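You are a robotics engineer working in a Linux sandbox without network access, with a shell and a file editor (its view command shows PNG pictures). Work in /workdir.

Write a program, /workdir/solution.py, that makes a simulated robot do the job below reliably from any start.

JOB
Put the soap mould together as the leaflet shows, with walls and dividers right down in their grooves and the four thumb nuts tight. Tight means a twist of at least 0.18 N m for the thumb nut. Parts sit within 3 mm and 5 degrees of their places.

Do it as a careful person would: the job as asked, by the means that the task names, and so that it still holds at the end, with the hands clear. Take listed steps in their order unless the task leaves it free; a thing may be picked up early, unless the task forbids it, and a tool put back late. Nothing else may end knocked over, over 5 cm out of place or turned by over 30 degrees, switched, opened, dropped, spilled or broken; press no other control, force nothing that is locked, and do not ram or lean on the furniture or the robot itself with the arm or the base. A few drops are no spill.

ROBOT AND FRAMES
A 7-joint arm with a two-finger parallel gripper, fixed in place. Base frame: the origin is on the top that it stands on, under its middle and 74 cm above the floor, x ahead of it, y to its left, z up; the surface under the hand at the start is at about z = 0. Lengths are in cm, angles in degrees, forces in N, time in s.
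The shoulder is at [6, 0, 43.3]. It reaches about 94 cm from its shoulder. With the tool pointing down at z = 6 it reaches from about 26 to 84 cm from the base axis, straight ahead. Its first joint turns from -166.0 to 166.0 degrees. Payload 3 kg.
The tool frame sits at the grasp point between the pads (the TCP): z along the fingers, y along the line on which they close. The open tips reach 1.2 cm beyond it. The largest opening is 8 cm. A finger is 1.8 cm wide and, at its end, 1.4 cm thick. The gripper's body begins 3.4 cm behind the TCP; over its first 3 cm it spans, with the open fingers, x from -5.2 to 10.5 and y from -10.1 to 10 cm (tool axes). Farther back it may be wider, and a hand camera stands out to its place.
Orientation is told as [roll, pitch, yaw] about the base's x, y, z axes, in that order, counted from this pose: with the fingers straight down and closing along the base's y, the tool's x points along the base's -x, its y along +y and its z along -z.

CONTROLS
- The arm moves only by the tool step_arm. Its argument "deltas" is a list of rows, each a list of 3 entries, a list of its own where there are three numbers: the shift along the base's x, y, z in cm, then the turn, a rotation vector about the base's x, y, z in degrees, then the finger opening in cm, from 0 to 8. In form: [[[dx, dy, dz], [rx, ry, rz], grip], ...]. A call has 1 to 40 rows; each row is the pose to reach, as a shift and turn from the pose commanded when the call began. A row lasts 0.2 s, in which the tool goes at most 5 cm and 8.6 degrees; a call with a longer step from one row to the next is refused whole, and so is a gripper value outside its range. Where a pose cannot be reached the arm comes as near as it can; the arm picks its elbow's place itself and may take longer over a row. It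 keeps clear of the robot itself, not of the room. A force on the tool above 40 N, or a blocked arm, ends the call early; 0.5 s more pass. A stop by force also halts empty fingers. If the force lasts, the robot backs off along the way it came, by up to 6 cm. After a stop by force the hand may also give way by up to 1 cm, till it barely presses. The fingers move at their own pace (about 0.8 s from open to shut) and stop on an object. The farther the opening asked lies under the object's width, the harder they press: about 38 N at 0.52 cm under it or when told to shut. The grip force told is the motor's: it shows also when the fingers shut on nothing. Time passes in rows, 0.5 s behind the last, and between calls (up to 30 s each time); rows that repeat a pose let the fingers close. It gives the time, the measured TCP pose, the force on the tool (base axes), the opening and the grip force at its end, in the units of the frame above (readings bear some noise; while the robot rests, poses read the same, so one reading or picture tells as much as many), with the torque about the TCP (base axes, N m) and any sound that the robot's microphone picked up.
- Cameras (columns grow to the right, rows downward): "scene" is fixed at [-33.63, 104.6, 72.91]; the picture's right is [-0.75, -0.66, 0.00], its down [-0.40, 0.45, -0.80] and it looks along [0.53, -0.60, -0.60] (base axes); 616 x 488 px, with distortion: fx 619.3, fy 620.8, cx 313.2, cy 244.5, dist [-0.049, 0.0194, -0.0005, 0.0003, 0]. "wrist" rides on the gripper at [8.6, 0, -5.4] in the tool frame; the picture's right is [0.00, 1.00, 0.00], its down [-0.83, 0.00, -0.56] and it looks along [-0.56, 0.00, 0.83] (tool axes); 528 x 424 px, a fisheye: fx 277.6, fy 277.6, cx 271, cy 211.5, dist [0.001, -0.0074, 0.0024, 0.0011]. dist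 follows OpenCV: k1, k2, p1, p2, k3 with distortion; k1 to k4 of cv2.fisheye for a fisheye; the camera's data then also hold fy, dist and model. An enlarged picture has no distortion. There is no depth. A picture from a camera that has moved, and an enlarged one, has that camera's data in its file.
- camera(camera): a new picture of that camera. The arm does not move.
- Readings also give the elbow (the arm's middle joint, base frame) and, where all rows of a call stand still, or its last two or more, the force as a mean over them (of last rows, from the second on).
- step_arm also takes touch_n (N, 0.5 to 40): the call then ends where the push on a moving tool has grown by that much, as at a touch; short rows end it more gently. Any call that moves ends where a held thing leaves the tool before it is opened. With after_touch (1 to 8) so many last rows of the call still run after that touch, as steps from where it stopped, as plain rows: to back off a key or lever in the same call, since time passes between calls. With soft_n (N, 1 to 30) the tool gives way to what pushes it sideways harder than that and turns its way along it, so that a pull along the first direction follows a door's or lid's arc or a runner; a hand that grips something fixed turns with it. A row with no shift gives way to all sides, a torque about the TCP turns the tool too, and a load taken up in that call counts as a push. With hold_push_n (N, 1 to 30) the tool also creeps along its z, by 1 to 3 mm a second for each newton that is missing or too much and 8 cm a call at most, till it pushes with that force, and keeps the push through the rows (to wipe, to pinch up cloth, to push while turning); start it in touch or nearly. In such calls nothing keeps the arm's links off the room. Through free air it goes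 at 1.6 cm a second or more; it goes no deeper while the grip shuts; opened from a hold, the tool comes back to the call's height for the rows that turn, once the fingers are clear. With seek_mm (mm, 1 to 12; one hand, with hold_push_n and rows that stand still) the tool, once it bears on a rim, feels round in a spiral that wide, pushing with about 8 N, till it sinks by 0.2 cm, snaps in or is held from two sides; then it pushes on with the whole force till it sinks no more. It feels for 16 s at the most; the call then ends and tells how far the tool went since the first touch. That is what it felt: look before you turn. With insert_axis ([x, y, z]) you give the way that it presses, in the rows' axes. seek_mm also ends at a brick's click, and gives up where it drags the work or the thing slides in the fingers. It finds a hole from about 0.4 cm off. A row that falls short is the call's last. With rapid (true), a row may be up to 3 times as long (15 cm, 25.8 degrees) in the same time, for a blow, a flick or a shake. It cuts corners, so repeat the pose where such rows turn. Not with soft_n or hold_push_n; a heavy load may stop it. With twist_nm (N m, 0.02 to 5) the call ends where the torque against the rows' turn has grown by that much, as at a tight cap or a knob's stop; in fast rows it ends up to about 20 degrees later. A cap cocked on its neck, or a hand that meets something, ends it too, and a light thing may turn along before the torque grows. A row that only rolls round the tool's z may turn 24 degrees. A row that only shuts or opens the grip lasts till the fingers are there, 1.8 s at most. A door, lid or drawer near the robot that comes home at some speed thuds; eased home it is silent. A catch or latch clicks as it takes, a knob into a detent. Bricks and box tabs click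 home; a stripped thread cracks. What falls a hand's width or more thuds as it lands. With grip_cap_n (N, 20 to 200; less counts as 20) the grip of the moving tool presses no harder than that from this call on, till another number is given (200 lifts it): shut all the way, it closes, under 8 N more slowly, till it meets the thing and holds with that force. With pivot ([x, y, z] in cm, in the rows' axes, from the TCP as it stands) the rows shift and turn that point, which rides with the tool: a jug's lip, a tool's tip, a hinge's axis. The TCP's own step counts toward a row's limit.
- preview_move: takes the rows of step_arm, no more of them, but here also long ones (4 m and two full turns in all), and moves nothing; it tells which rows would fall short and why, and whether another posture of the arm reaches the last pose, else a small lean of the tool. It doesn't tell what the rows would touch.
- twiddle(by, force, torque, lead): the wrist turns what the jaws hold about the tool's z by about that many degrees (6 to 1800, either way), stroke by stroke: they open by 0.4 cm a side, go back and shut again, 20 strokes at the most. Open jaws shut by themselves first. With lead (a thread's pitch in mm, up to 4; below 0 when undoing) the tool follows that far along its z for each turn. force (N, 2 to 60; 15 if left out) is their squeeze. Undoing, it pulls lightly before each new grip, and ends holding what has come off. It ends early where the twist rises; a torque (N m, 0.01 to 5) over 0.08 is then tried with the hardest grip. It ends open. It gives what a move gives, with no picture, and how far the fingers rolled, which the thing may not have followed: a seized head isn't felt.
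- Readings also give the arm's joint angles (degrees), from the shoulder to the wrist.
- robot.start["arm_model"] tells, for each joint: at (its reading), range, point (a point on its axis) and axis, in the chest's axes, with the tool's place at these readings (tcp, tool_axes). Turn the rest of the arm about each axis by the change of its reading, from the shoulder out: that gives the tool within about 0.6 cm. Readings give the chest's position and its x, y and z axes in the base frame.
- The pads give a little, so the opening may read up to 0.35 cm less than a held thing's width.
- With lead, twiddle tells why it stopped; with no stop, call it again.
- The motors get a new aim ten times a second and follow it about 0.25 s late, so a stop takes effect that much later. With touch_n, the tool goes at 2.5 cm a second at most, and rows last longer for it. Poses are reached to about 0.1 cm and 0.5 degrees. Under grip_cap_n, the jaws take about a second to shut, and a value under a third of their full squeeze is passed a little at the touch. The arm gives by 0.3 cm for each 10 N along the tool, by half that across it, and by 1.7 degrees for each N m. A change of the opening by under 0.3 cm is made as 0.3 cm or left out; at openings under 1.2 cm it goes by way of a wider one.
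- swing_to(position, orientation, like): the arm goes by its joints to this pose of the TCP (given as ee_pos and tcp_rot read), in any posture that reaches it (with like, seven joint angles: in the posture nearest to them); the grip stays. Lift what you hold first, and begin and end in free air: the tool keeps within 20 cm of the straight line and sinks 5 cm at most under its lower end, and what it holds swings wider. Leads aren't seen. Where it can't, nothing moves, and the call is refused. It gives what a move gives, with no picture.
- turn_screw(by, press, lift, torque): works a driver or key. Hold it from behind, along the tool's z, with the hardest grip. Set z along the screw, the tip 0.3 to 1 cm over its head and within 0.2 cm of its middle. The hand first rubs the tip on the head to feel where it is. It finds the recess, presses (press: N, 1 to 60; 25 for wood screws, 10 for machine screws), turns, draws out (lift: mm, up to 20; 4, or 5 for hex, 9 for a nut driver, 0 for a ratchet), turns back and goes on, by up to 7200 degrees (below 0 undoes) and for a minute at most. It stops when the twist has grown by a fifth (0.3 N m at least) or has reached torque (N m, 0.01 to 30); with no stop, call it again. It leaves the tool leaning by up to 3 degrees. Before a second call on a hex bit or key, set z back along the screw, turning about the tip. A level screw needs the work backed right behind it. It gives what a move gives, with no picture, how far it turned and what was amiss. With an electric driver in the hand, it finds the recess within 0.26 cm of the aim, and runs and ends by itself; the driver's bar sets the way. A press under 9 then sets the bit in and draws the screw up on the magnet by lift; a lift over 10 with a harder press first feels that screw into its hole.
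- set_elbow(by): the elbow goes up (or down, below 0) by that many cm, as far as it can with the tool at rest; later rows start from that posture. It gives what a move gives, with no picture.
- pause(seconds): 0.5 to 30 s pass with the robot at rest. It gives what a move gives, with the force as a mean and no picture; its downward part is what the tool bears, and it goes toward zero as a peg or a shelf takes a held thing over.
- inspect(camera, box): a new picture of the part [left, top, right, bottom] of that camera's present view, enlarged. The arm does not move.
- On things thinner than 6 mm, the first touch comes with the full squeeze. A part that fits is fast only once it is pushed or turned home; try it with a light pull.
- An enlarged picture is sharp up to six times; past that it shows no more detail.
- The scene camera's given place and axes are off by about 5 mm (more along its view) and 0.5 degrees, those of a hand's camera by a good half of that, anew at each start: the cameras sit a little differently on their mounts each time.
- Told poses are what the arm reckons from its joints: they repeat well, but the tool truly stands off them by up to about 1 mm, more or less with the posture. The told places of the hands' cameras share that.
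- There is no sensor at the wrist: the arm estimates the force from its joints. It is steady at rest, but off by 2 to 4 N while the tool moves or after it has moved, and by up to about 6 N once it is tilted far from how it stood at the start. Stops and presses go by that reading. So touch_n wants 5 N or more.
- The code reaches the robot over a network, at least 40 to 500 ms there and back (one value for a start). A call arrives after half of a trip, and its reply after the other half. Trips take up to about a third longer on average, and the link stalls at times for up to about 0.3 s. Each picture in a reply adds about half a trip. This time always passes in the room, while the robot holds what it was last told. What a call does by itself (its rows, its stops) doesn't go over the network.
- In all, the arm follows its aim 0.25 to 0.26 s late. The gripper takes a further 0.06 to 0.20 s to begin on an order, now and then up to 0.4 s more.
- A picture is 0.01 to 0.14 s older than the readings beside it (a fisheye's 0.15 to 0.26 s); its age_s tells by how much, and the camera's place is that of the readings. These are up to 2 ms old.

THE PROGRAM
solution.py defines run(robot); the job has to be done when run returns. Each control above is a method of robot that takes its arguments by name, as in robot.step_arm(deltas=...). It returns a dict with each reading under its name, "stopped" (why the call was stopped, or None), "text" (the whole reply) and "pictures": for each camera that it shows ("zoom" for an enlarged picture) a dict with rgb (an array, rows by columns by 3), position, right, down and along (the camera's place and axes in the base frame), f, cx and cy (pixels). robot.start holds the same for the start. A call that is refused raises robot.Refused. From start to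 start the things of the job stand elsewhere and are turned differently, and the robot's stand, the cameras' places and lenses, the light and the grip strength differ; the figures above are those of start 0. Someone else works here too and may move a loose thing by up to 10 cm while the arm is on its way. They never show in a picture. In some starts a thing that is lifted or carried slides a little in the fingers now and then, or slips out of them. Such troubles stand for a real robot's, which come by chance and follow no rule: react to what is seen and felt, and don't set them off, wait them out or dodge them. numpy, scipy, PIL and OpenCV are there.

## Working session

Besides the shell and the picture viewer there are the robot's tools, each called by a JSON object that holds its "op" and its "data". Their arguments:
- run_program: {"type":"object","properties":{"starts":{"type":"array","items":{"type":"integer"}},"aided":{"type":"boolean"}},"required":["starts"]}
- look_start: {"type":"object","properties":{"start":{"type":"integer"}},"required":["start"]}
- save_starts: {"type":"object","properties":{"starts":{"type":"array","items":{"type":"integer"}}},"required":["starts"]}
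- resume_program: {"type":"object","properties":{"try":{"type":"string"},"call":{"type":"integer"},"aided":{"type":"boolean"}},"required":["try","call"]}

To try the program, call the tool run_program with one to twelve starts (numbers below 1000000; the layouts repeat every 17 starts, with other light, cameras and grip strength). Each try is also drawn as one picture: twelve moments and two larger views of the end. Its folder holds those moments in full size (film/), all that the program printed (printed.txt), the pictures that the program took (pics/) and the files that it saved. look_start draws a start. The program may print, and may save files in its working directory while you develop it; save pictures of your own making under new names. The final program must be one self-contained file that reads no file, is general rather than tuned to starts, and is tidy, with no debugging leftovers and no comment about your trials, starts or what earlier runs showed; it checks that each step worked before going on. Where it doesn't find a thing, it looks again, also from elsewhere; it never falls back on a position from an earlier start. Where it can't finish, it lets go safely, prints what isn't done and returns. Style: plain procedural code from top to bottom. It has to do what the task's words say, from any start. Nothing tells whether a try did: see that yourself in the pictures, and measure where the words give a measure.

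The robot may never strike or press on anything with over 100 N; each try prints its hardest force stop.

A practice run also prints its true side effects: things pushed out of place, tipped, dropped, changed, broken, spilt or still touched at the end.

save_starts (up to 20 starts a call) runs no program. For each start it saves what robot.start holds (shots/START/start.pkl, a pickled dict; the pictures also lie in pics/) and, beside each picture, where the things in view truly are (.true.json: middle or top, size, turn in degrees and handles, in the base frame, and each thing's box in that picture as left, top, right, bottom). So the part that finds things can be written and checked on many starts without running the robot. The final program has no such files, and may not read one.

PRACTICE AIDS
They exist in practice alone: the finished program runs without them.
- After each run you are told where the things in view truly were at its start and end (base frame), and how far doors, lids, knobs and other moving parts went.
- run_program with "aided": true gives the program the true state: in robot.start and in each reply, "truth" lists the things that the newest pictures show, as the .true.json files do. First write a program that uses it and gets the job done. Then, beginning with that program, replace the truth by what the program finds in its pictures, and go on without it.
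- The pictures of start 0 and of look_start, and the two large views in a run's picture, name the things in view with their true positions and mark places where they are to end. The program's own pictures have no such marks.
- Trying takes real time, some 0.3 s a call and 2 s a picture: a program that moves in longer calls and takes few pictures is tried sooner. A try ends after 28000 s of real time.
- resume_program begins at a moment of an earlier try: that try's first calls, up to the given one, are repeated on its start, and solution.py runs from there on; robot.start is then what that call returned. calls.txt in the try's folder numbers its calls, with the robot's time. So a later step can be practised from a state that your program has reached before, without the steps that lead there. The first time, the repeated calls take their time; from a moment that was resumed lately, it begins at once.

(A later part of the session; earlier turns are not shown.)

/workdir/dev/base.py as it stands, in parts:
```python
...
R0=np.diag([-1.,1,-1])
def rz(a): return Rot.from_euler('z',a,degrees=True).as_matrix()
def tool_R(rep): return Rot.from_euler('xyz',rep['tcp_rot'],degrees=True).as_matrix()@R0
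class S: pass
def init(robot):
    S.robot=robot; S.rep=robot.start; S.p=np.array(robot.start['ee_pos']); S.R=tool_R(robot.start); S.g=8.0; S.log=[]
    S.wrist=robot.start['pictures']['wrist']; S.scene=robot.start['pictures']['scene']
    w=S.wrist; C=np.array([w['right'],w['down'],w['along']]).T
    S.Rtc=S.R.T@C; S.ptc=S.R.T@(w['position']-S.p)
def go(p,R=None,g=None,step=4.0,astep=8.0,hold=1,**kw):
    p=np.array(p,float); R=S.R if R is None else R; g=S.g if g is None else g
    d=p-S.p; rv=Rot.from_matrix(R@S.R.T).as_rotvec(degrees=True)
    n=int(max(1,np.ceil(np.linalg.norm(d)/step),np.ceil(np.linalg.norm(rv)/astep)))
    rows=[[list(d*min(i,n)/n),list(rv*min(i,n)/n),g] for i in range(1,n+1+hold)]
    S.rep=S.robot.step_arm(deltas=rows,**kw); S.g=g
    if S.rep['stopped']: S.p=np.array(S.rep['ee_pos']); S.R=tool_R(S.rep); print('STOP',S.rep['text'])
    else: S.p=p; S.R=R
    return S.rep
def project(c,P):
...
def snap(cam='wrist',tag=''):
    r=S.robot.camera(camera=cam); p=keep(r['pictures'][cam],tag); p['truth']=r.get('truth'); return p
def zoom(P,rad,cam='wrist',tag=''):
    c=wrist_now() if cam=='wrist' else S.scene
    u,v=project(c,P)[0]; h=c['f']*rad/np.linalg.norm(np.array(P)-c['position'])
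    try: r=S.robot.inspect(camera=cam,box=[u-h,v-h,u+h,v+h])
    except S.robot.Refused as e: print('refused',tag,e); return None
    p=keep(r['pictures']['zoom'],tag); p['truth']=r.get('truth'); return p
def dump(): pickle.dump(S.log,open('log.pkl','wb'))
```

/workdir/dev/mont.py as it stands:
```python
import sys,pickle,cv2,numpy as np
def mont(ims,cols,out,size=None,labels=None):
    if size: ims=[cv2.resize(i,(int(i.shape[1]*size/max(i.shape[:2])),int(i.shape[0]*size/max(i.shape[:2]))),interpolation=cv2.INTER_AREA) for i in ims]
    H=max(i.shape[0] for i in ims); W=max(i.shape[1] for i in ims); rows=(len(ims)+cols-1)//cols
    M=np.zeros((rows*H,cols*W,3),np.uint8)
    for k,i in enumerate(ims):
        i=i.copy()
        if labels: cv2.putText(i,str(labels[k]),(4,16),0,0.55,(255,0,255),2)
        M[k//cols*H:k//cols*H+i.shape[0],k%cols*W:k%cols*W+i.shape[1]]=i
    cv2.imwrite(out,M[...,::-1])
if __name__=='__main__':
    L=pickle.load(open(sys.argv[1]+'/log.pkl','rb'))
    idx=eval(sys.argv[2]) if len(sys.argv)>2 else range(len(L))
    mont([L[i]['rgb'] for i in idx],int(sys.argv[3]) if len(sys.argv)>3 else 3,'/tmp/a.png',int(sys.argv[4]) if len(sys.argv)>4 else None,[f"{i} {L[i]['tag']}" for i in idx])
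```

View /tmp/a.png

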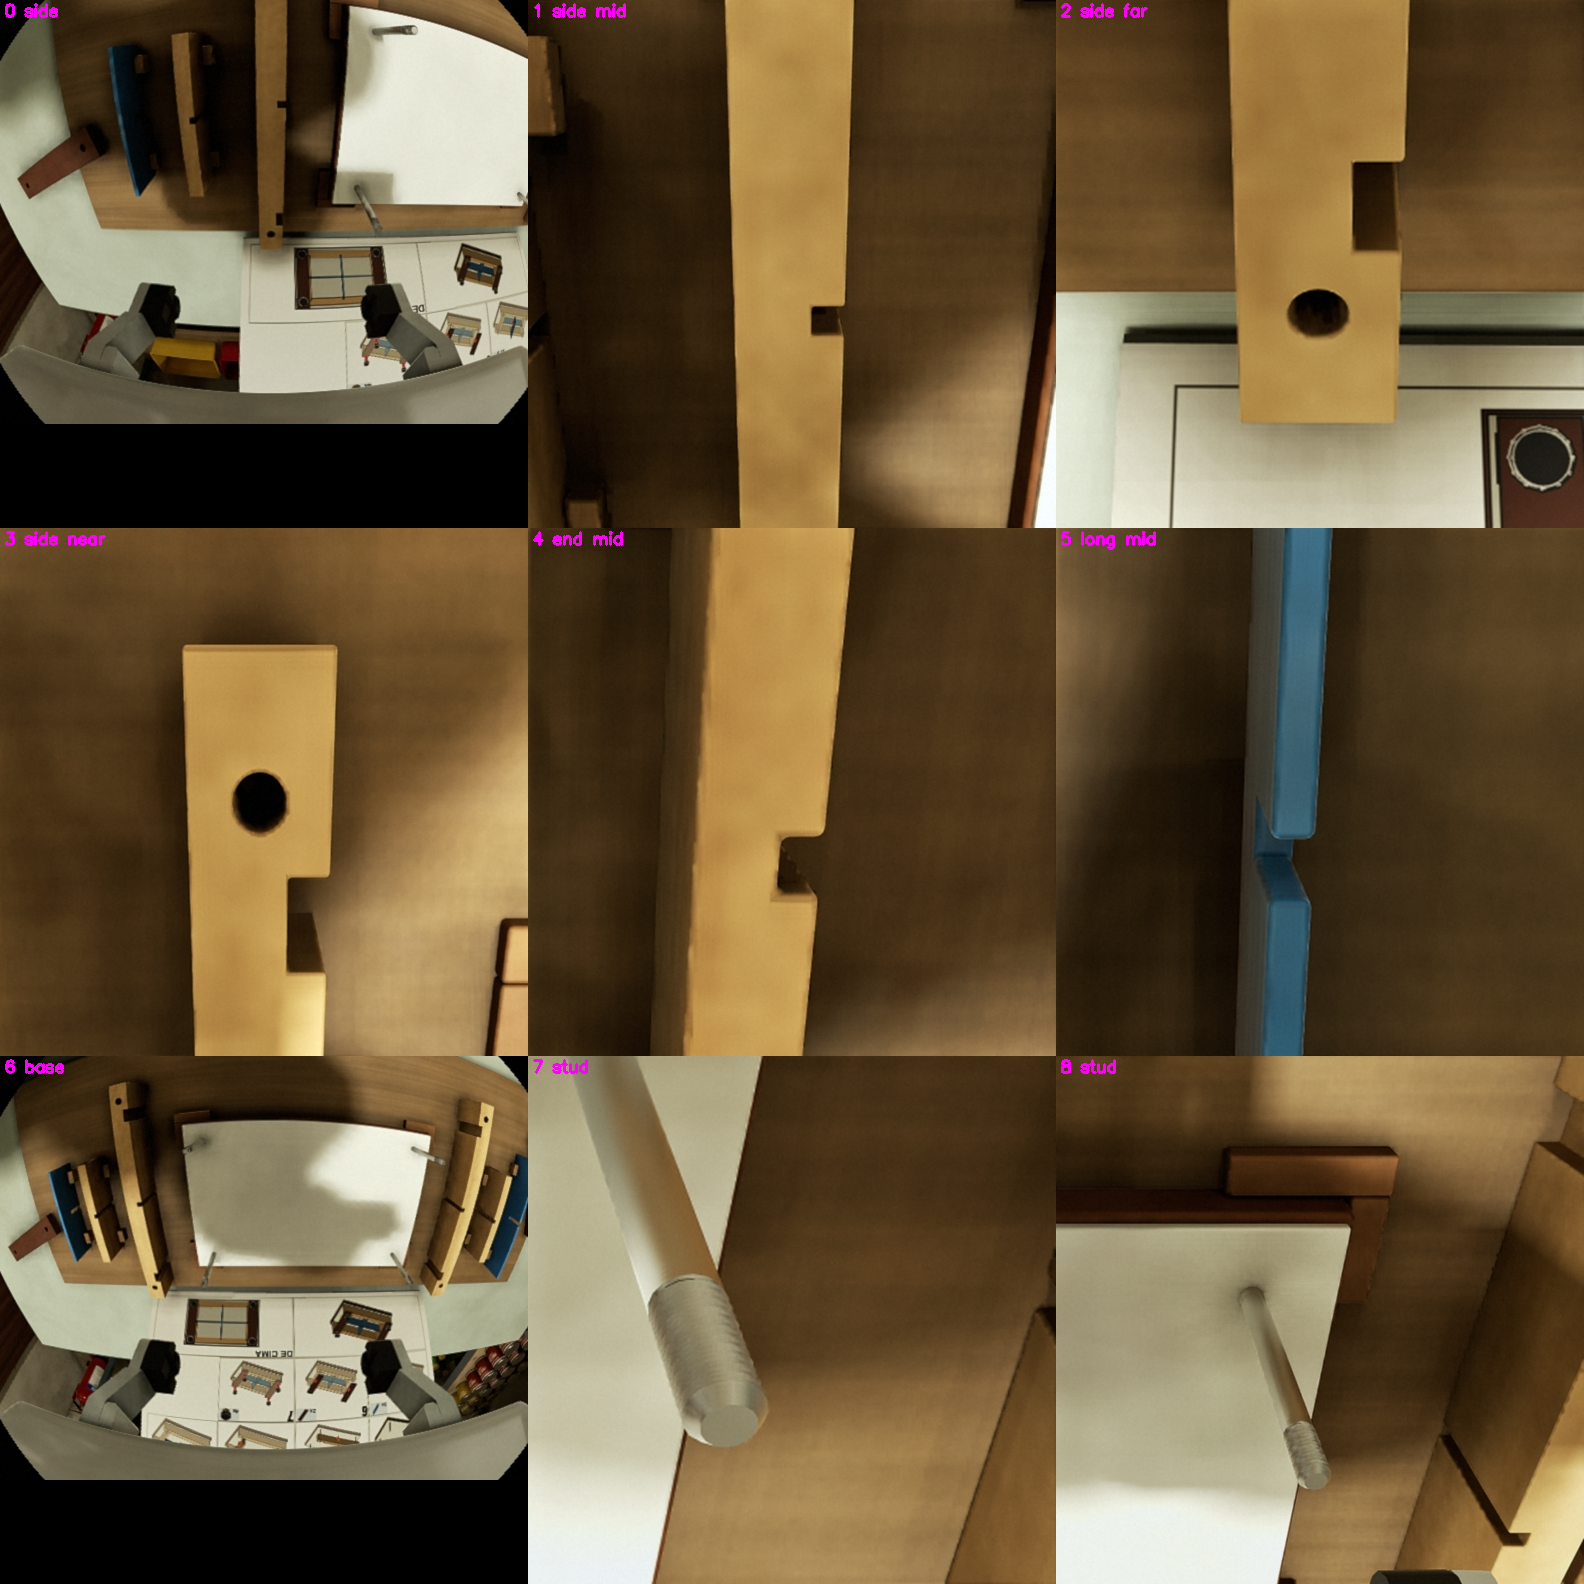

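```bash
cd /workdir; cat > dev/t1.py <<'EOF'
import sys; sys.path.insert(0,'dev')
from base import *
from mont import mont
from scipy.ndimage import map_coordinates
L=pickle.load(open('runs/004_start0/log.pkl','rb'))
def prof(c,a,b,n=801):
    P=np.linspace(a,b,n); uv=project(c,P); g=c['rgb'].astype(float).sum(2)
    v=map_coordinates(g,[uv[:,1],uv[:,0]],order=1); 
    from scipy.ndimage import gaussian_filter1d
    d=gaussian_filter1d(v,3,order=1)
    from scipy.signal import find_peaks
    pk,_=find_peaks(abs(d),height=abs(d).max()*0.15,distance=8)
    ax=np.argmax(abs(np.array(b)-a))
    print([(round(P[i,ax],3),int(d[i])) for i in pk])
def ortho(c,x0,y0,z,r,n=500):
    xs=np.linspace(x0-r,x0+r,n); ys=np.linspace(y0-r,y0+r,n); X,Y=np.meshgrid(xs,ys,indexing='ij')
    uv=project(c,np.stack([X.ravel(),Y.ravel(),np.full(X.size,z)],1)).astype(np.float32)
    return cv2.remap(c['rgb'],uv[:,0].reshape(n,n),uv[:,1].reshape(n,n),cv2.INTER_LINEAR)
np.set_printoptions(legacy='1.25')
for c in L: print(c['tag'],c['position'],c['f'],c['cx'],c['cy'],c['right'],c['along'])
z=5.7
print('near'); c=L[3]
prof(c,[21,20,z],[21,24,z]); prof(c,[22.1,20,z],[22.1,24,z]);prof(c,[23.9,20,z],[23.9,24,z])
prof(c,[20,22.1,z],[25,22.1,z]); prof(c,[20,22.8,z],[25.5,22.8,z])
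print('mid'); c=L[1]
prof(c,[32,20,z],[32,24,z]); prof(c,[33.9,20,z],[33.9,24,z]); prof(c,[32,22.85,z],[35,22.85,z])
print('far'); c=L[2]
prof(c,[41,20,z],[41,24,z]); prof(c,[43.5,20,z],[43.5,24,z]); prof(c,[41,22.8,z],[48,22.8,z]); prof(c,[41,22.1,z],[48,22.1,z])
print('end');c=L[4]
prof(c,[33.5,15,z],[33.5,17.5,z]);prof(c,[34.9,15,z],[34.9,17.5,z]); prof(c,[33.5,16.5,z],[35.5,16.5,z])
print('long');c=L[5];z=5.6
prof(c,[33.5,70.5,z],[33.5,72.5,z]); prof(c,[33.5,71.6,z],[35.5,71.6,z])
mont([ortho(L[3],23,22,5.7,2.5),ortho(L[2],44.5,22,5.7,2.5),ortho(L[4],34.5,16,5.7,1.25)],3,'/tmp/a.png')
EOF
python3 dev/t1.py
```

```text
side [29.96 21.94 23.98] 277.6 271.0 211.5 [-0.0019  1.     -0.0013] [ 0.562  -0.     -0.8272]
side mid [29.96 21.94 23.98] 983.1 259.6 719.2 [-0.0019  1.     -0.0013] [ 0.5619 -0.     -0.8272]
side far [29.96 21.94 23.98] 1969.7 260.1 148.5 [-0.0019  1.     -0.0014] [ 5.619e-01 -1.000e-04 -8.272e-01]
side near [21.01 21.93 22.  ] 1090.0 256.1 855.4 [-0.0017  1.     -0.0015] [ 5.617e-01 -3.000e-04 -8.274e-01]
end mid [31.99 13.94 20.02] 1499.0 9.3 967.7 [-0.0017  1.     -0.0013] [ 5.619e-01 -2.000e-04 -8.273e-01]
long mid [32.02 69.97 21.98] 1703.7 71.5 1100.7 [-0.0018  1.     -0.0017] [ 5.621e-01 -4.000e-04 -8.271e-01]
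base [24.55 36.65 31.03] 277.6 271.0 211.5 [-0.0018  1.     -0.0013] [ 5.623e-01 -2.000e-04 -8.270e-01]
stud [18.6  48.13 19.04] 1969.7 -380.0 32.7 [-0.0022  1.     -0.0011] [ 5.620e-01  3.000e-04 -8.271e-01]
stud [18.6  48.13 19.04] 784.6 28.2 292.0 [-0.0022  1.     -0.0012] [ 5.621e-01  2.000e-04 -8.271e-01]
near
[(20.015, 0), (20.175, 0), (20.23, 0), (20.325, 0), (20.425, 0), (20.615, -1), (20.71, 0), (20.92, 0), (21.015, -1), (21.21, -2), (21.28, 0), (21.385, 0), (21.48, 0), (21.655, 0), (21.71, 0), (21.87, 0), (21.93, 0), (22.07, 0), (22.21, 1), (22.275, 0), (22.45, 0), (22.655, 3), (22.73, 0), (22.865, 1), (22.975, 0), (23.065, 0), (23.245, 0), (23.35, 0), (23.575, 0), (23.7, 0), (23.755, 0), (23.96, 0)]
[(20.985, 35), (22.91, -33)]
[(20.99, 36), (22.335, -37)]
[(21.019, 32), (21.094, 11), (22.425, -45), (23.106, 24)]
[(21.018, 22), (21.079, 11), (23.658, -28), (24.572, -8), (24.922, 37)]
mid
[(20.975, 34), (22.91, -31)]
[(20.98, 34), (22.335, -34), (22.805, 11), (22.85, -11)]
[(33.631, -25), (33.912, 5), (34.126, 14)]
far
[(20.99, 31), (22.925, -40)]
[(20.99, 22), (22.355, -41), (22.865, 10)]
[(42.549, -39), (43.809, 22)]
[(44.404, -44), (45.06, 24), (46.469, -10)]
end
[(15.316, 14), (15.391, 6), (16.466, -29)]
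[(15.319, 18), (16.091, -40)]
[(33.52, 0), (33.54, 0), (33.56, 0), (33.588, -1), (33.618, 1), (33.638, 0), (33.66, 0), (33.69, 0), (33.72, 0), (33.748, 0), (33.785, 0), (33.805, 0), (33.838, 0), (33.892, 0), (33.922, 0), (33.992, 0), (34.03, 0), (34.05, 0), (34.092, 0), (34.128, 0), (34.165, 0), (34.242, 0), (34.262, 0), (34.302, 0), (34.342, 0), (34.385, 0), (34.43, 0), (34.45, 0), (34.48, 0), (34.51, 1), (34.538, 0), (34.562, 0), (34.588, 0), (34.7, 0), (34.722, 0), (34.775, 0), (34.828, 0), (34.848, 0), (34.875, 0), (34.895, 0), (34.915, 0), (34.958, 0), (34.985, 0), (35.025, 0), (35.048, 0), (35.078, 0), (35.098, 0), (35.122, 0), (35.175, 0), (35.2, 0), (35.225, 0), (35.245, 0), (35.268, 0), (35.31, 0), (35.358, 0), (35.38, 0), (35.41, 0), (35.44, 0), (35.488, 0)]
long
[(70.932, -2), (70.96, 8), (71.148, 2), (71.21, -2), (71.245, 4), (71.265, 3), (71.55, -4), (71.598, -13)]
[(33.545, 2), (33.59, 2), (33.645, -4), (33.702, 1), (33.74, 1), (33.77, 1), (33.808, -3), (33.908, 3), (33.962, -3), (34.035, -1), (34.1, 2), (34.122, -1), (34.145, 2), (34.2, -3), (34.252, 2), (34.322, 1), (34.36, -4), (34.408, 1), (34.445, -1), (34.482, 2), (34.52, -3), (34.578, 1), (34.608, -2), (34.65, -5), (34.768, -1), (35.245, 7), (35.295, -1), (35.372, -2), (35.405, 2), (35.442, 1), (35.468, -2), (35.492, 1)]
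```

```bash
cd /workdir; python3 - <<'EOF'
import re
s=open('dev/base.py').read()
s=s.replace("    d=p-S.p; rv=","    S.p=np.array(S.rep['ee_pos']); S.R=tool_R(S.rep)\n    d=p-S.p; rv=")
s=s.replace("""    try: r=S.robot.inspect(camera=cam,box=[u-h,v-h,u+h,v+h])""","""    H,W=c['rgb'].shape[:2]
    try: r=S.robot.inspect(camera=cam,box=[max(0,u-h),max(0,v-h),min(W,u+h),min(H,v+h)])""")
open('dev/base.py','w').write(s)
EOF
cat > dev/e2.py <<'EOF'
def lean(az,th): return Rot.from_rotvec(np.array([np.sin(np.radians(az)),-np.cos(np.radians(az)),0])*th,degrees=True).as_matrix()
def prev(p,R):
    d=np.array(p)-S.rep['ee_pos']; rv=Rot.from_matrix(R@tool_R(S.rep).T).as_rotvec(degrees=True)
    r=S.robot.preview_move(deltas=[[list(d),list(rv),8]]); print(p,r['text'],[k for k in r if k not in('text','stopped','pictures')])
def run(robot):
    init(robot)
    B=[t for t in robot.start['truth'] if t['name']=='mould base'][0]['centre']
    bx,by=B[:2]
    for z in (25,16):
        for yaw in ((-30,30,90,150,210) if z==25 else (180,90,0)):
            go([bx,by,z],rz(yaw)@R0,hold=2); snap(tag=f'cal {yaw} {z}')
    for dx,dy in((-8,8),(-8,-8)):
        go([bx+dx,by+dy,22],R0,hold=2); snap(tag='cal')
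    go([25,25,25],rz(90)@R0,hold=2); go([22,18,28],rz(200)@R0,hold=2); snap(tag='plate'); snap('scene')
    go([20,45,20],rz(90)@R0)
    zoom(S.rep['ee_pos'],16,'scene','hand')
    go([20,45,20],rz(0)@R0)
    zoom(S.rep['ee_pos'],16,'scene','hand')
    go([20,45,20],rz(-40)@R0)
    zoom(S.rep['ee_pos'],16,'scene','hand')
    go([30,60,12],R0)
    for p,th in (([34.5,71.5,5],0),([34.5,71.5,12],0),([30,77.5,2.5],0),([36.5,77.5,2.5],0),([30,77.5,3],10),([30,77.5,3],20),([30,77.5,3],30),([36.5,77.5,3],30),([36.5,77.5,3],40)):
        print(th,end=' '); prev(p,lean(70,th)@R0)
    go([32,0,20],R0)
    for x in (34,31,28,25,22): prev([x,-8,2.5],R0)
    dump()
EOF
cat dev/base.py dev/e2.py > solution.py
```

```text
(no output)
```

{"op": "run_program", "data": {"starts": [0,4], "aided": true}}

```text
start 0: the program ran to its end; ended at 51 s after 46 calls; force stops 0; side effects: none; picture: runs/006_start0/film.png
truly, at the start (base frame, cm): side wall middle [33.5, 60.0, 3.5], turned -180.0 degrees; end wall middle [34.5, 66.0, 3.5], turned -180.0 degrees; clamp bar middle [29.3, 78.0, 1.8], turned -69.0 degrees; side wall middle [33.5, 22.0, 3.5], turned 0.0 degrees; end wall middle [34.5, 16.0, 3.5], turned 0.0 degrees; clamp bar middle [39.0, -2.8, 1.4], turned 19.0 degrees; long divider middle [34.5, 71.5, 3.4], turned 0.0 degrees; short divider middle [34.5, 10.5, 3.4], turned 0.0 degrees; thumb nut middle [12.9, 56.8, 1.2], turned -50.0 degrees; thumb nut middle [9.7, 42.3, 1.2], turned -34.0 degrees; thumb nut middle [10.3, 35.1, 1.2], turned -129.0 degrees; thumb nut middle [9.7, 30.0, 1.2], turned -67.0 degrees; soap mould leaflet middle [59.2, 39.8, 13.3], turned -90.0 degrees; mould base middle [34.5, 41.0, 5.4], turned -90.0 degrees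; mould work board middle [31.5, 41.0, 1.2], turned -90.0 degrees
truly, at the end (base frame, cm): side wall middle [33.5, 60.0, 3.5], turned -180.0 degrees; end wall middle [34.5, 66.0, 3.5], turned -180.0 degrees; clamp bar middle [29.3, 78.0, 1.8], turned -69.0 degrees; side wall middle [33.5, 22.0, 3.5], turned 0.0 degrees; end wall middle [34.5, 16.0, 3.5], turned 0.0 degrees; clamp bar middle [39.0, -2.8, 1.4], turned 19.0 degrees; long divider middle [34.5, 71.5, 3.4], turned 0.0 degrees; short divider middle [34.5, 10.5, 3.4], turned 0.0 degrees; thumb nut middle [12.9, 56.8, 1.2], turned -50.0 degrees; thumb nut middle [9.7, 42.3, 1.2], turned -34.0 degrees; thumb nut middle [10.3, 35.1, 1.2], turned -129.0 degrees; thumb nut middle [9.7, 30.0, 1.2], turned -67.0 degrees; mould base middle [34.5, 41.0, 5.4], turned -90.0 degrees; mould work board middle [31.5, 41.0, 1.2], turned -90.0 degrees; soap mould leaflet middle [59.2, 39.8, 13.3], turned -90.0 degrees
ees; no clear posture reaches the last pose from here) ['would fall short', 'truth']
0 [36.5, 77.5, 2.5] would fall short: row 1 (row 1: joint 1, 2 at its end (1 is at the shoulder); short by 41.7 cm and 74.0 degrees; no clear posture reaches the last pose from here) ['would fall short', 'truth']
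10 [30, 77.5, 3] would fall short: row 1 (row 1: joint 1, 2 at its end (1 is at the shoulder); short by 39.4 cm and 74.0 degrees; no clear posture reaches the last pose from here) ['would fall short', 'truth']
20 [30, 77.5, 3] would fall short: row 1 (row 1: joint 1, 2 at its end (1 is at the shoulder); short by 39.3 cm and 76.0 degrees; another posture of the arm reaches the last pose) ['would fall short', 'truth']
30 [30, 77.5, 3] would fall short: row 1 (row 1: joint 1, 2 at its end (1 is at the shoulder); short by 39.3 cm and 79.0 degrees; another posture of the arm reaches the last pose) ['would fall short', 'truth']
30 [36.5, 77.5, 3] would fall short: row 1 (row 1: joint 1, 2 at its end (1 is at the shoulder); short by 41.4 cm and 79.0 degrees; another posture of the arm reaches the last pose) ['would fall short', 'truth']
40 [36.5, 77.5, 3] would fall short: row 1 (row 1: joint 1, 2 at its end (1 is at the shoulder); short by 40.6 cm and 80.0 degrees; another posture of the arm reaches the last pose) ['would fall short', 'truth']
[34, -8, 2.5] would fall short: row 1 (row 1: the arm would meet the robot's body; short by 40.2 cm and 45.0 degrees; another posture of the arm reaches the last pose) ['would fall short', 'truth']
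[31, -8, 2.5] would fall short: row 1 (row 1: the arm would meet the robot's body; short by 39.6 cm and 46.0 degrees; another posture of the arm reaches the last pose) ['would fall short', 'truth']
[28, -8, 2.5] would fall short: row 1 (row 1: the arm would meet the robot's body; short by 39.2 cm and 46.0 degrees; another posture of the arm reaches the last pose) ['would fall short', 'truth']
[25, -8, 2.5] would fall short: row 1 (row 1: the arm would meet the robot's body; short by 39.1 cm and 46.0 degrees; no clear posture reaches the last pose from here; it does with the tool turned by [-11.0, 11.0, 0.0] degrees about the base axes) ['would fall short', 'truth']
[22, -8, 2.5] would fall short: row 1 (row 1: the arm would meet the robot's body; short by 39.2 cm and 46.0 degrees; no clear posture reaches the last pose from here; it does with the tool turned by [0.0, 30.0, 0.0] degrees about the base axes) ['would fall short', 'truth']

start 4: the program ran to its end; ended at 46 s after 46 calls; force stops 0; side effects: none; picture: runs/006_start4/film.png
truly, at the start (base frame, cm): side wall middle [33.5, 55.0, 3.5], turned -180.0 degrees; end wall middle [34.5, 61.0, 3.5], turned -180.0 degrees; clamp bar middle [32.9, 75.4, 1.8], turned -115.0 degrees; side wall middle [33.5, 17.0, 3.5], turned 0.0 degrees; end wall middle [34.5, 11.0, 3.5], turned 0.0 degrees; clamp bar middle [34.4, -5.2, 1.3], turned -90.0 degrees; long divider middle [34.5, 66.5, 3.4], turned 0.0 degrees; short divider middle [34.5, 5.5, 3.4], turned 0.0 degrees; thumb nut middle [12.7, 48.1, 1.2], turned 57.0 degrees; thumb nut middle [21.8, 42.0, 2.4], turned -63.0 degrees; thumb nut middle [12.0, 34.0, 1.2], turned -110.0 degrees; thumb nut middle [19.0, 25.5, 2.4], turned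 -90.0 degrees; soap mould leaflet middle [58.7, 36.8, 13.3], turned -90.0 degrees; mould base middle [34.5, 36.0, 5.4], turned -90.0 degrees; mould work board middle [31.5, 36.0, 1.2], turned -90.0 degrees
truly, at the end (base frame, cm): side wall middle [33.5, 55.0, 3.5], turned -180.0 degrees; end wall middle [34.5, 61.0, 3.5], turned -180.0 degrees; clamp bar middle [32.9, 75.4, 1.8], turned -115.0 degrees; side wall middle [33.5, 17.0, 3.5], turned 0.0 degrees; end wall middle [34.5, 11.0, 3.5], turned 0.0 degrees; clamp bar middle [34.4, -5.2, 1.3], turned -90.0 degrees; long divider middle [34.5, 66.5, 3.4], turned 0.0 degrees; short divider middle [34.5, 5.5, 3.4], turned 0.0 degrees; thumb nut middle [12.7, 48.1, 1.2], turned 57.0 degrees; thumb nut middle [21.8, 42.0, 2.4], turned -63.0 degrees; thumb nut middle [12.0, 34.0, 1.2], turned -110.0 degrees; thumb nut middle [19.0, 25.5, 2.4], turned -90.0 degrees; mould base middle [34.5, 36.0, 5.4], turned -90.0 degrees; mould work board middle [31.5, 36.0, 1.2], turned -90.0 degrees; soap mould leaflet middle [58.7, 36.8, 13.3], turned -90.0 degrees
ees; no clear posture reaches the last pose from here) ['would fall short', 'truth']
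0 [36.5, 77.5, 2.5] would fall short: row 1 (row 1: joint 1, 2 at its end (1 is at the shoulder); short by 41.8 cm and 74.0 degrees; no clear posture reaches the last pose from here) ['would fall short', 'truth']
10 [30, 77.5, 3] would fall short: row 1 (row 1: joint 1, 2 at its end (1 is at the shoulder); short by 39.5 cm and 74.0 degrees; no clear posture reaches the last pose from here) ['would fall short', 'truth']
20 [30, 77.5, 3] would fall short: row 1 (row 1: joint 1, 2 at its end (1 is at the shoulder); short by 39.4 cm and 76.0 degrees; another posture of the arm reaches the last pose) ['would fall short', 'truth']
30 [30, 77.5, 3] would fall short: row 1 (row 1: joint 1, 2 at its end (1 is at the shoulder); short by 39.4 cm and 79.0 degrees; another posture of the arm reaches the last pose) ['would fall short', 'truth']
30 [36.5, 77.5, 3] would fall short: row 1 (row 1: joint 1, 2 at its end (1 is at the shoulder); short by 41.5 cm and 79.0 degrees; another posture of the arm reaches the last pose) ['would fall short', 'truth']
40 [36.5, 77.5, 3] would fall short: row 1 (row 1: joint 1, 2 at its end (1 is at the shoulder); short by 41.3 cm and 83.0 degrees; another posture of the arm reaches the last pose) ['would fall short', 'truth']
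[34, -8, 2.5] would fall short: row 1 (row 1: the arm would meet the robot's body; short by 40.1 cm and 45.0 degrees; another posture of the arm reaches the last pose) ['would fall short', 'truth']
[31, -8, 2.5] would fall short: row 1 (row 1: the arm would meet the robot's body; short by 39.5 cm and 46.0 degrees; another posture of the arm reaches the last pose) ['would fall short', 'truth']
[28, -8, 2.5] would fall short: row 1 (row 1: the arm would meet the robot's body; short by 39.2 cm and 46.0 degrees; another posture of the arm reaches the last pose) ['would fall short', 'truth']
[25, -8, 2.5] would fall short: row 1 (row 1: the arm would meet the robot's body; short by 39.0 cm and 46.0 degrees; no clear posture reaches the last pose from here; it does with the tool turned by [-11.0, 11.0, 0.0] degrees about the base axes) ['would fall short', 'truth']
[22, -8, 2.5] would fall short: row 1 (row 1: the arm would meet the robot's body; short by 39.1 cm and 46.0 degrees; no clear posture reaches the last pose from here; it does with the tool turned by [0.0, 30.0, 0.0] degrees about the base axes) ['would fall short', 'truth']
```

```bash
cd /workdir; cut -c1-260 runs/006_start0/printed.txt | head -30; python3 -c "
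import pickle
for r in ('006_start0','006_start4'):
  L=pickle.load(open(f'runs/{r}/log.pkl','rb'))
  for i,c in enumerate(L): print(i,c['tag'],c['rep']['ee_pos'],c['rep']['tcp_rot'],c['rep']['joint angles'],c['rep']['stopped'])
"; python3 dev/mont.py runs/006_start0 "[1,3,10,11,12,13]" 3 500
```

```text
0 [34.5, 71.5, 5] would fall short: row 1 (row 1: joint 1, 2 at its end (1 is at the shoulder); short by 34.9 cm and 74.0 degrees; another posture of the arm reaches the last pose) ['would fall short', 'truth']
0 [34.5, 71.5, 12] would fall short: row 1 (row 1: joint 1, 2 at its end (1 is at the shoulder); short by 32.5 cm and 74.0 degrees; another posture of the arm reaches the last pose) ['would fall short', 'truth']
0 [30, 77.5, 2.5] would fall short: row 1 (row 1: joint 1, 2 at its end (1 is at the shoulder); short by 39.7 cm and 74.0 degrees; no clear posture reaches the last pose from here) ['would fall short', 'truth']
0 [36.5, 77.5, 2.5] would fall short: row 1 (row 1: joint 1, 2 at its end (1 is at the shoulder); short by 41.7 cm and 74.0 degrees; no clear posture reaches the last pose from here) ['would fall short', 'truth']
10 [30, 77.5, 3] would fall short: row 1 (row 1: joint 1, 2 at its end (1 is at the shoulder); short by 39.4 cm and 74.0 degrees; no clear posture reaches the last pose from here) ['would fall short', 'truth']
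20 [30, 77.5, 3] would fall short: row 1 (row 1: joint 1, 2 at its end (1 is at the shoulder); short by 39.3 cm and 76.0 degrees; another posture of the arm reaches the last pose) ['would fall short', 'truth']
30 [30, 77.5, 3] would fall short: row 1 (row 1: joint 1, 2 at its end (1 is at the shoulder); short by 39.3 cm and 79.0 degrees; another posture of the arm reaches the last pose) ['would fall short', 'truth']
30 [36.5, 77.5, 3] would fall short: row 1 (row 1: joint 1, 2 at its end (1 is at the shoulder); short by 41.4 cm and 79.0 degrees; another posture of the arm reaches the last pose) ['would fall short', 'truth']
40 [36.5, 77.5, 3] would fall short: row 1 (row 1: joint 1, 2 at its end (1 is at the shoulder); short by 40.6 cm and 80.0 degrees; another posture of the arm reaches the last pose) ['would fall short', 'truth']
[34, -8, 2.5] would fall short: row 1 (row 1: the arm would meet the robot's body; short by 40.2 cm and 45.0 degrees; another posture of the arm reaches the last pose) ['would fall short', 'truth']
[31, -8, 2.5] would fall short: row 1 (row 1: the arm would meet the robot's body; short by 39.6 cm and 46.0 degrees; another posture of the arm reaches the last pose) ['would fall short', 'truth']
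[28, -8, 2.5] would fall short: row 1 (row 1: the arm would meet the robot's body; short by 39.2 cm and 46.0 degrees; another posture of the arm reaches the last pose) ['would fall short', 'truth']
[25, -8, 2.5] would fall short: row 1 (row 1: the arm would meet the robot's body; short by 39.1 cm and 46.0 degrees; no clear posture reaches the last pose from here; it does with the tool turned by [-11.0, 11.0, 0.0] degrees about the base axes) ['would fall
[22, -8, 2.5] would fall short: row 1 (row 1: the arm would meet the robot's body; short by 39.2 cm and 46.0 degrees; no clear posture reaches the last pose from here; it does with the tool turned by [0.0, 30.0, 0.0] degrees about the base axes) ['would fall s
0 cal -30 25 [34.47, 41.01, 24.93] [0.2, 0.0, -30.0] [34.8, 9.6, 19.9, 137.7, -5.9, 33.2, 89.4] None
1 cal 30 25 [34.6, 40.95, 25.05] [-0.2, 0.1, 30.0] [28.4, 10.1, 26.1, 137.3, -8.2, 34.1, 31.0] None
2 cal 90 25 [34.44, 40.96, 24.98] [0.2, -0.1, 90.1] [21.2, 10.8, 33.2, 137.5, -10.1, 33.9, -27.8] None
3 cal 150 25 [34.47, 41.03, 25.01] [-0.2, -0.2, 149.7] [13.3, 12.0, 40.9, 137.4, -13.7, 34.1, -84.8] None
4 cal 210 25 [34.52, 40.99, 24.99] [-0.1, 0.0, -149.7] [3.7, 14.4, 50.1, 137.0, -19.2, 35.1, -141.6] None
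5 cal 180 16 [34.46, 41.02, 15.98] [0.4, 0.3, -180.0] [20.5, 26.5, 30.8, 134.9, -33.1, 25.7, -101.0] None
6 cal 90 16 [34.51, 41.0, 16.0] [-0.2, 0.0, 89.9] [38.0, 23.0, 15.0, 136.3, -16.2, 22.1, -23.0] None
7 cal 0 16 [34.52, 41.02, 16.04] [0.2, -0.2, 0.1] [56.5, 22.0, -1.2, 136.8, 1.1, 21.0, 54.4] None
8 cal [26.55, 48.97, 22.02] [-0.2, 0.1, -0.1] [65.9, 17.1, 1.3, 131.2, -0.6, 32.0, 67.7] None
9 cal [26.42, 33.05, 21.94] [-0.2, 0.1, -0.1] [59.2, -0.7, -1.0, 158.3, 0.0, 22.7, 58.3] None
10 plate [23.26, 20.81, 26.8] [0.0, 0.2, 155.7] [96.5, -54.2, -63.2, 173.7, -59.7, 57.3, -65.7] None
11  [23.26, 20.81, 26.8] [0.0, 0.2, 155.7] [96.5, -54.2, -63.2, 173.7, -59.7, 57.3, -65.7] None
12 hand [20.15, 43.54, 20.35] [0.2, -0.3, 93.9] [163.6, -98.5, -91.6, 138.6, -96.8, 95.0, 28.1] None
13 hand [20.23, 43.58, 20.47] [0.2, -0.3, 85.9] [163.7, -98.2, -91.4, 138.5, -96.5, 94.8, 36.1] None
14 hand [20.22, 43.58, 20.57] [0.2, -0.3, 74.0] [163.7, -98.6, -91.2, 138.5, -96.8, 95.3, 48.0] None
0 cal -30 25 [34.44, 35.97, 24.97] [0.1, -0.2, -30.2] [29.0, 3.8, 22.4, 145.5, -3.2, 30.9, 84.3] None
1 cal 30 25 [34.57, 36.01, 24.99] [0.1, 0.2, 30.1] [25.8, 4.1, 25.4, 145.1, -3.2, 31.4, 23.7] None
2 cal 90 25 [34.49, 36.02, 25.0] [-0.1, 0.0, 90.1] [22.6, 4.1, 28.6, 145.3, -4.1, 31.1, -35.5] None
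3 cal 150 25 [34.48, 36.04, 24.98] [-0.1, 0.0, 149.9] [19.2, 4.3, 32.0, 145.3, -4.4, 31.1, -95.0] None
4 cal 210 25 [34.49, 35.91, 25.02] [-0.2, 0.1, -149.8] [15.3, 4.2, 35.7, 145.5, -4.5, 31.0, -155.4] None
5 cal 180 16 [34.51, 36.02, 16.04] [0.1, -0.2, 179.8] [25.9, 19.8, 22.0, 143.4, -22.0, 19.7, -112.3] None
6 cal 90 16 [34.56, 36.03, 16.01] [0.1, 0.1, 90.1] [46.5, 18.2, 4.3, 144.1, -4.2, 18.0, -35.5] None
7 cal 0 16 [34.44, 35.96, 16.02] [0.2, -0.2, 0.1] [65.0, 18.4, -11.2, 144.5, 11.6, 17.6, 43.1] None
8 cal [26.48, 43.99, 21.96] [-0.2, 0.2, 0.0] [76.6, 11.7, -11.0, 140.2, 4.9, 28.6, 61.5] None
9 cal [26.51, 28.07, 22.0] [-0.2, 0.2, 0.0] [68.2, -6.8, -15.7, 165.5, -4.8, 21.3, 57.1] None
10 plate [23.23, 20.89, 26.77] [0.1, -0.2, 154.8] [96.6, -53.8, -63.4, 173.6, -59.3, 56.8, -65.1] None
11  [23.23, 20.89, 26.77] [0.1, -0.2, 154.8] [96.6, -53.8, -63.4, 173.6, -59.3, 56.8, -65.1] None
12 hand [20.25, 43.42, 20.39] [-0.2, 0.1, 94.0] [163.8, -98.6, -91.4, 138.6, -96.9, 95.8, 28.1] None
13 hand [20.3, 43.49, 20.51] [-0.2, 0.1, 86.0] [163.9, -98.3, -91.2, 138.4, -96.5, 95.6, 36.1] None
14 hand [20.29, 43.49, 20.62] [0.1, -0.1, 74.1] [163.7, -98.1, -91.2, 138.5, -96.3, 95.2, 47.9] None
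```

View /tmp/a.png

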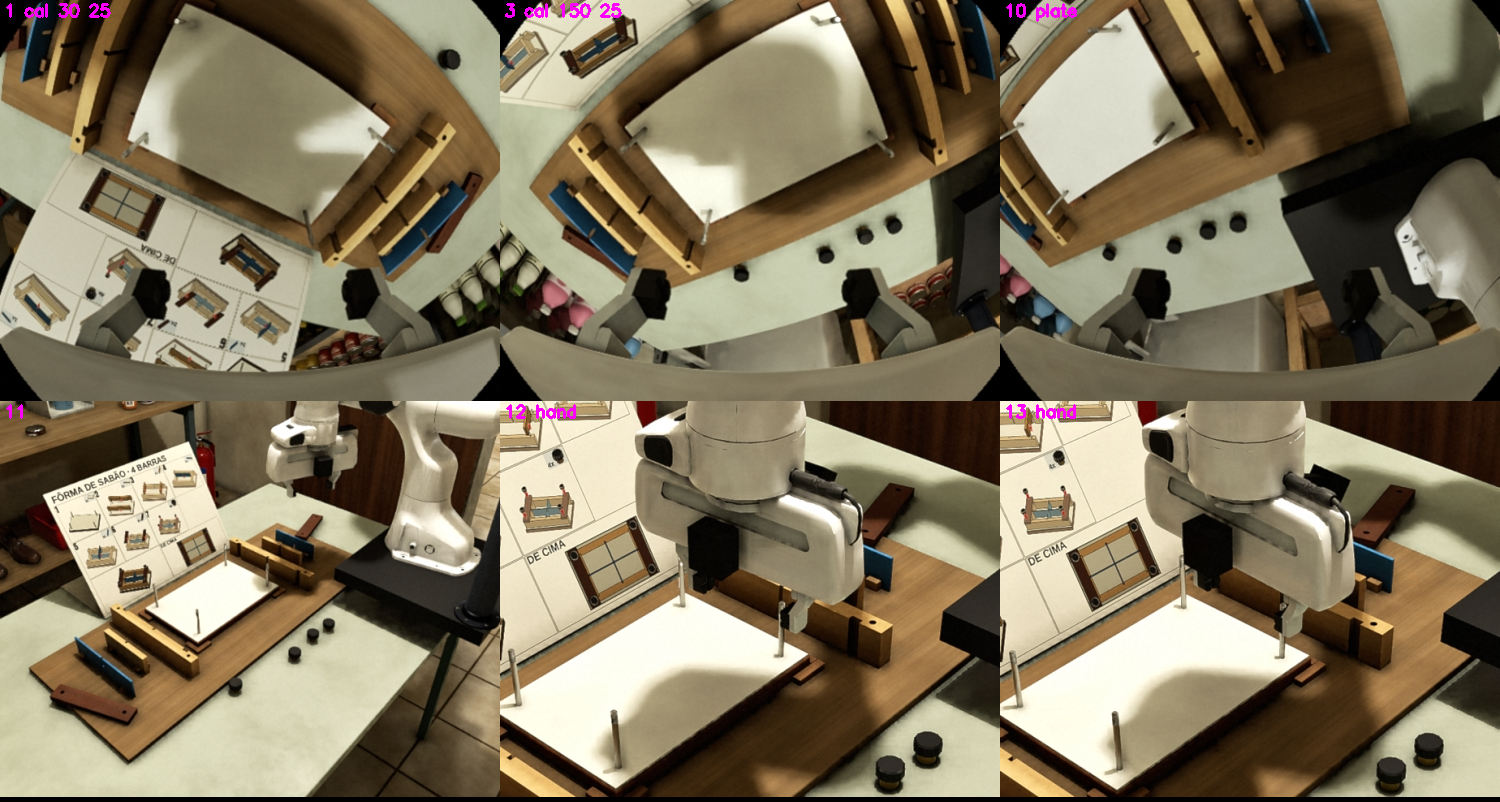

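```bash
cd /workdir; cat > dev/t2.py <<'EOF'
import sys; sys.path.insert(0,'dev')
from base import *
from mont import mont
from scipy.ndimage import map_coordinates, gaussian_filter1d
from scipy.optimize import least_squares
np.set_printoptions(precision=3,suppress=True,legacy='1.25',linewidth=150)
def corr(c,h):
    C=np.array([c['right'],c['down'],c['along']]).T
    c=dict(c); c['position']=c['position']+C@h[:3]; C=C@Rot.from_rotvec(h[3:],degrees=True).as_matrix()
    c['right'],c['down'],c['along']=C.T; return c
def rect(a,b,step=0.5):
    P=[];N=[]
    for s in(1,-1):
        for x in np.arange(-a+.5,a-.4,step): P.append([x,s*b,0]);N.append([0,s,0])
        for y in np.arange(-b+.5,b-.4,step): P.append([s*a,y,0]);N.append([s,0,0])
    return np.array(P),np.array(N,float)
def measure(c,P,N,w):
    uv=project(c,P); T=np.cross([0,0,1],N); t=project(c,P+.05*T)-uv; t/=np.linalg.norm(t,axis=1)[:,None]
    n=np.stack([t[:,1],-t[:,0]],1); n*=np.sign(((project(c,P+.05*N)-uv)*n).sum(1))[:,None]
    s=np.arange(-w-2,w+2.01,.25); g=c['rgb'][...,2].astype(float)
    pr=0
    for k in(-1,0,1):
        q=uv[:,None]+s[None,:,None]*n[:,None]+k*t[:,None]; pr=pr+map_coordinates(g,[q[...,1],q[...,0]],order=1,cval=np.nan)/3
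    d=-gaussian_filter1d(pr,3,order=1,axis=1)*4; d=np.nan_to_num(d,nan=-1)
    i=np.argmax(d[:,8:-8],1)+8; r=np.arange(len(i)); a,b,cc=d[r,i-1],d[r,i],d[r,i+1]
    off=s[i]+.25*.5*(a-cc)/(a-2*b+cc-1e-9); ok=(b>12)&(b>=a)&(b>=cc)
    return uv+off[:,None]*n,n,ok
for r,by in(('006_start0',41),('006_start4',36)):
  L=pickle.load(open(f'runs/{r}/log.pkl','rb'))[:10]
  P,N=rect(8.8,13.5)
  for name,V in(('all',L),('hi',L[:5]+L[8:]),('3+2',[L[0],L[2],L[4]]+L[8:])):
    x=np.zeros(12); x[6:9]=[34.5,by,2.8]
    def W(x): return (P+N*x[10])@rz(x[9]).T+x[6:9]
    for w in(10,5,2,2):
        M=[measure(corr(c,x[:6]),W(x),N@rz(x[9]).T,w) for c in V]
        def res(x): return np.concatenate([(((project(corr(c,x[:6]),W(x))-m[0])*m[1]).sum(1))[m[2]] for c,m in zip(V,M)]+[[(x[8]-2.8)*100,x[11]]])
        s=least_squares(res,x,loss='cauchy',f_scale=max(.3,w/5)); x=s.x
    C=np.array([L[7]['right'],L[7]['down'],L[7]['along']]).T
    print(r,name,x,'mad',np.median(abs(s.fun)),'tool',C@x[:3],C@x[3:6])
    if name=='all':
      h=x[:6]
      for c in L:
        y=x[6:11].copy(); cc=corr(c,h); m=measure(cc,W(x),N,2)
        f=lambda y:(((project(cc,(P+N*x[10])@rz(y[3]).T+y[:3])-m[0])*m[1]).sum(1))[m[2]]
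        s=least_squares(f,y[:4],loss='cauchy',f_scale=.3); print('   ',c['tag'],s.x,m[2].sum(),np.median(abs(s.fun)))
EOF
python3 dev/t2.py
```

```text
006_start0 all [-0.01  -0.286 -0.537  0.116  0.16   0.032 34.429 40.97   2.8    0.129 -0.186  0.   ] mad 0.11351910171732063 tool [-0.539 -0.012  0.282] [0.15  0.117 0.065]
    cal -30 25 [34.435 40.958  2.807  0.116] 170 0.0523347910302813
    cal 30 25 [34.417 40.97   2.795  0.151] 172 0.0722591608227823
    cal 90 25 [34.452 40.99   2.794  0.084] 168 0.0856799829053532
    cal 150 25 [34.419 40.97   2.801  0.086] 172 0.06998767846695608
    cal 210 25 [34.435 40.98   2.84   0.181] 171 0.08744836716505652
    cal 180 16 [34.432 40.955  2.793  0.158] 169 0.07345692129211119
    cal 90 16 [34.429 40.981  2.8    0.088] 136 0.08509128485378259
    cal 0 16 [34.428 40.975  2.806  0.145] 170 0.10644915612214913
    cal [34.436 40.958  2.768  0.12 ] 172 0.0758891462371293
    cal [34.413 40.978  2.818  0.15 ] 172 0.06504474450381892
006_start0 hi [ 0.023 -0.295 -0.541  0.103  0.112  0.023 34.426 40.973  2.8    0.111 -0.184  0.   ] mad 0.11060143280210528 tool [-0.549  0.022  0.28 ] [0.106 0.103 0.044]
006_start0 3+2 [ 0.039 -0.284 -0.555  0.116  0.094  0.026 34.434 40.976  2.8    0.107 -0.178  0.   ] mad 0.10509061920365691 tool [-0.548  0.037  0.298] [0.092 0.116 0.032]
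006_start4 all [ 0.181 -0.084  0.109  0.092  0.023  0.132 34.479 36.018  2.8   -0.025 -0.195  0.   ] mad 0.1585155354220713 tool [-0.008  0.182 -0.137] [ 0.093  0.093 -0.096]
    cal -30 25 [34.458 36.015  2.792  0.012] 168 0.0659099073234087
    cal 30 25 [34.48  36.034  2.784 -0.01 ] 167 0.07368646127523222
    cal 90 25 [34.481 36.06   2.79  -0.104] 152 0.10110227190212864
    cal 150 25 [34.481 36.038  2.782 -0.056] 168 0.05771937953337502
    cal 210 25 [34.529 36.004  2.806 -0.056] 170 0.08132950936845572
    cal 180 16 [34.459 35.981  2.795  0.015] 167 0.0964452229974594
    cal 90 16 [34.493 36.052  2.795 -0.044] 134 0.08471783707297725
    cal 0 16 [34.491 36.041  2.805  0.035] 170 0.08046040153449599
    cal [34.462 35.993  2.828 -0.007] 171 0.08865510710138971
    cal [34.442 36.008  2.815 -0.004] 171 0.05115452346309661
006_start4 hi [ 0.149  0.037  0.141  0.297  0.073  0.162 34.483 36.019  2.8   -0.046 -0.201  0.   ] mad 0.11935044812171491 tool [ 0.11   0.149 -0.095] [ 0.152  0.297 -0.091]
006_start4 3+2 [ 0.156  0.017  0.176  0.245  0.041  0.189 34.488 35.998  2.8   -0.081 -0.208  0.   ] mad 0.07879959306174832 tool [ 0.113  0.156 -0.135] [ 0.14   0.246 -0.132]
```

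```bash
cd /workdir; cat >> dev/base.py <<'EOF'
def corr(c,h):
    h=np.array(h);C=np.array([c['right'],c['down'],c['along']]).T
    c=dict(c); c['position']=c['position']+C@h[:3]; C=C@Rot.from_rotvec(h[3:],degrees=True).as_matrix()
    c['right'],c['down'],c['along']=C.T; return c
def ortho(c,x0,y0,z,r,n=500):
    xs=np.linspace(x0-r,x0+r,n); ys=np.linspace(y0-r,y0+r,n); X,Y=np.meshgrid(xs,ys,indexing='ij')
    uv=project(c,np.stack([X.ravel(),Y.ravel(),np.full(X.size,z)],1)).astype(np.float32)
    return cv2.remap(c['rgb'],uv[:,0].reshape(n,n),uv[:,1].reshape(n,n),cv2.INTER_LINEAR)
def prof(c,a,b,n=801,th=.25):
    from scipy.ndimage import gaussian_filter1d,map_coordinates
    from scipy.signal import find_peaks
    P=np.linspace(a,b,n); uv=project(c,P); g=c['rgb'].astype(float).sum(2)
    v=map_coordinates(g,[uv[:,1],uv[:,0]],order=1); d=gaussian_filter1d(v,3,order=1)
    pk,_=find_peaks(abs(d),height=max(4,abs(d).max()*th),distance=8)
    ax=np.argmax(abs(np.array(b)-a))
    print([(float(round(P[i,ax],3)),int(d[i])) for i in pk])
EOF
cat > dev/t1.py <<'EOF'
import sys; sys.path.insert(0,'dev')
from base import *
from mont import mont
L=[corr(c,[-0.01,-0.286,-0.537,0.116,0.16,0.032]) for c in pickle.load(open('runs/004_start0/log.pkl','rb'))]
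z=5.7
print('near'); c=L[3]
prof(c,[21,20,z],[21,24,z]); prof(c,[22,20,z],[22,24,z]);prof(c,[23.7,20,z],[23.7,24,z])
prof(c,[20,22,z],[25,22,z]); prof(c,[20,22.7,z],[25.5,22.7,z])
print('mid'); c=L[1]
prof(c,[32,20,z],[32,24,z]); prof(c,[33.4,20,z],[33.4,24,z]); prof(c,[32,22.7,z],[35,22.7,z])
print('far'); c=L[2]
prof(c,[41,20,z],[41,24,z]); prof(c,[43.2,20,z],[43.2,24,z]); prof(c,[41,22.7,z],[48,22.7,z]); prof(c,[41,22,z],[48,22,z])
print('end');c=L[4]
prof(c,[33.5,15,z],[33.5,17.5,z]);prof(c,[34.4,15,z],[34.4,17.5,z]); prof(c,[33.5,16.35,z],[35.5,16.35,z],th=.1)
print('long');c=L[5];z=5.6
prof(c,[33.5,70.5,z],[33.5,72.5,z]); prof(c,[33.5,71.5,z],[35.5,71.5,z])
def grid(im,r,step):
    im=im.copy();n=len(im)
    for k in np.arange(-r,r+1e-6,step):
        i=int(round((k+r)/(2*r)*(n-1))); im[i,::4]=(0,255,0); im[::4,i]=(0,255,0)
    return im
ims=[grid(ortho(L[4],34.5,16,5.7,1),1,.5),grid(ortho(L[5],34.5,71.5,5.6,1),1,.5),grid(ortho(L[8],27.5,52.5,2.8,2.5),2.5,.5)]
for s in (0,6,9):
    c=pickle.load(open(f'shots/{s}/start.pkl','rb'))['pictures']['scene']; ims.append(grid(ortho(c,0,0,10,30),30,5))
mont(ims,3,'/tmp/a.png')
EOF
python3 dev/t1.py
```

```text
near
[(21.0, 37), (22.96, -36)]
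[(21.005, 37), (21.695, -35), (22.27, 37), (22.965, -31)]
[(21.015, 34), (22.38, -43), (22.765, 17)]
[(20.444, 33), (21.85, -44), (22.588, 24)]
[(20.447, 24), (20.509, 10), (23.135, -33), (23.596, -8), (24.421, 34)]
mid
[(21.0, 34), (22.965, -30)]
[(21.01, 34), (22.38, -35), (22.86, 11), (22.91, -10)]
[(33.114, -29), (33.609, 16)]
far
[(21.025, 29), (22.99, -33)]
[(21.03, 21), (22.415, -34), (22.935, 8)]
[(42.146, -44), (43.424, 24), (47.956, -79)]
[(44.001, -44), (44.728, 27), (47.956, -78)]
end
[(15.375, 10), (16.55, -30)]
[(15.378, 17), (16.163, -32)]
[(34.072, -5), (34.102, -26), (34.42, -5), (34.6, 13), (34.675, 7)]
long
[(71.012, 6), (71.292, 4), (71.662, -14)]
[(34.145, -6), (34.18, -13), (34.415, 5), (34.7, 5)]
```

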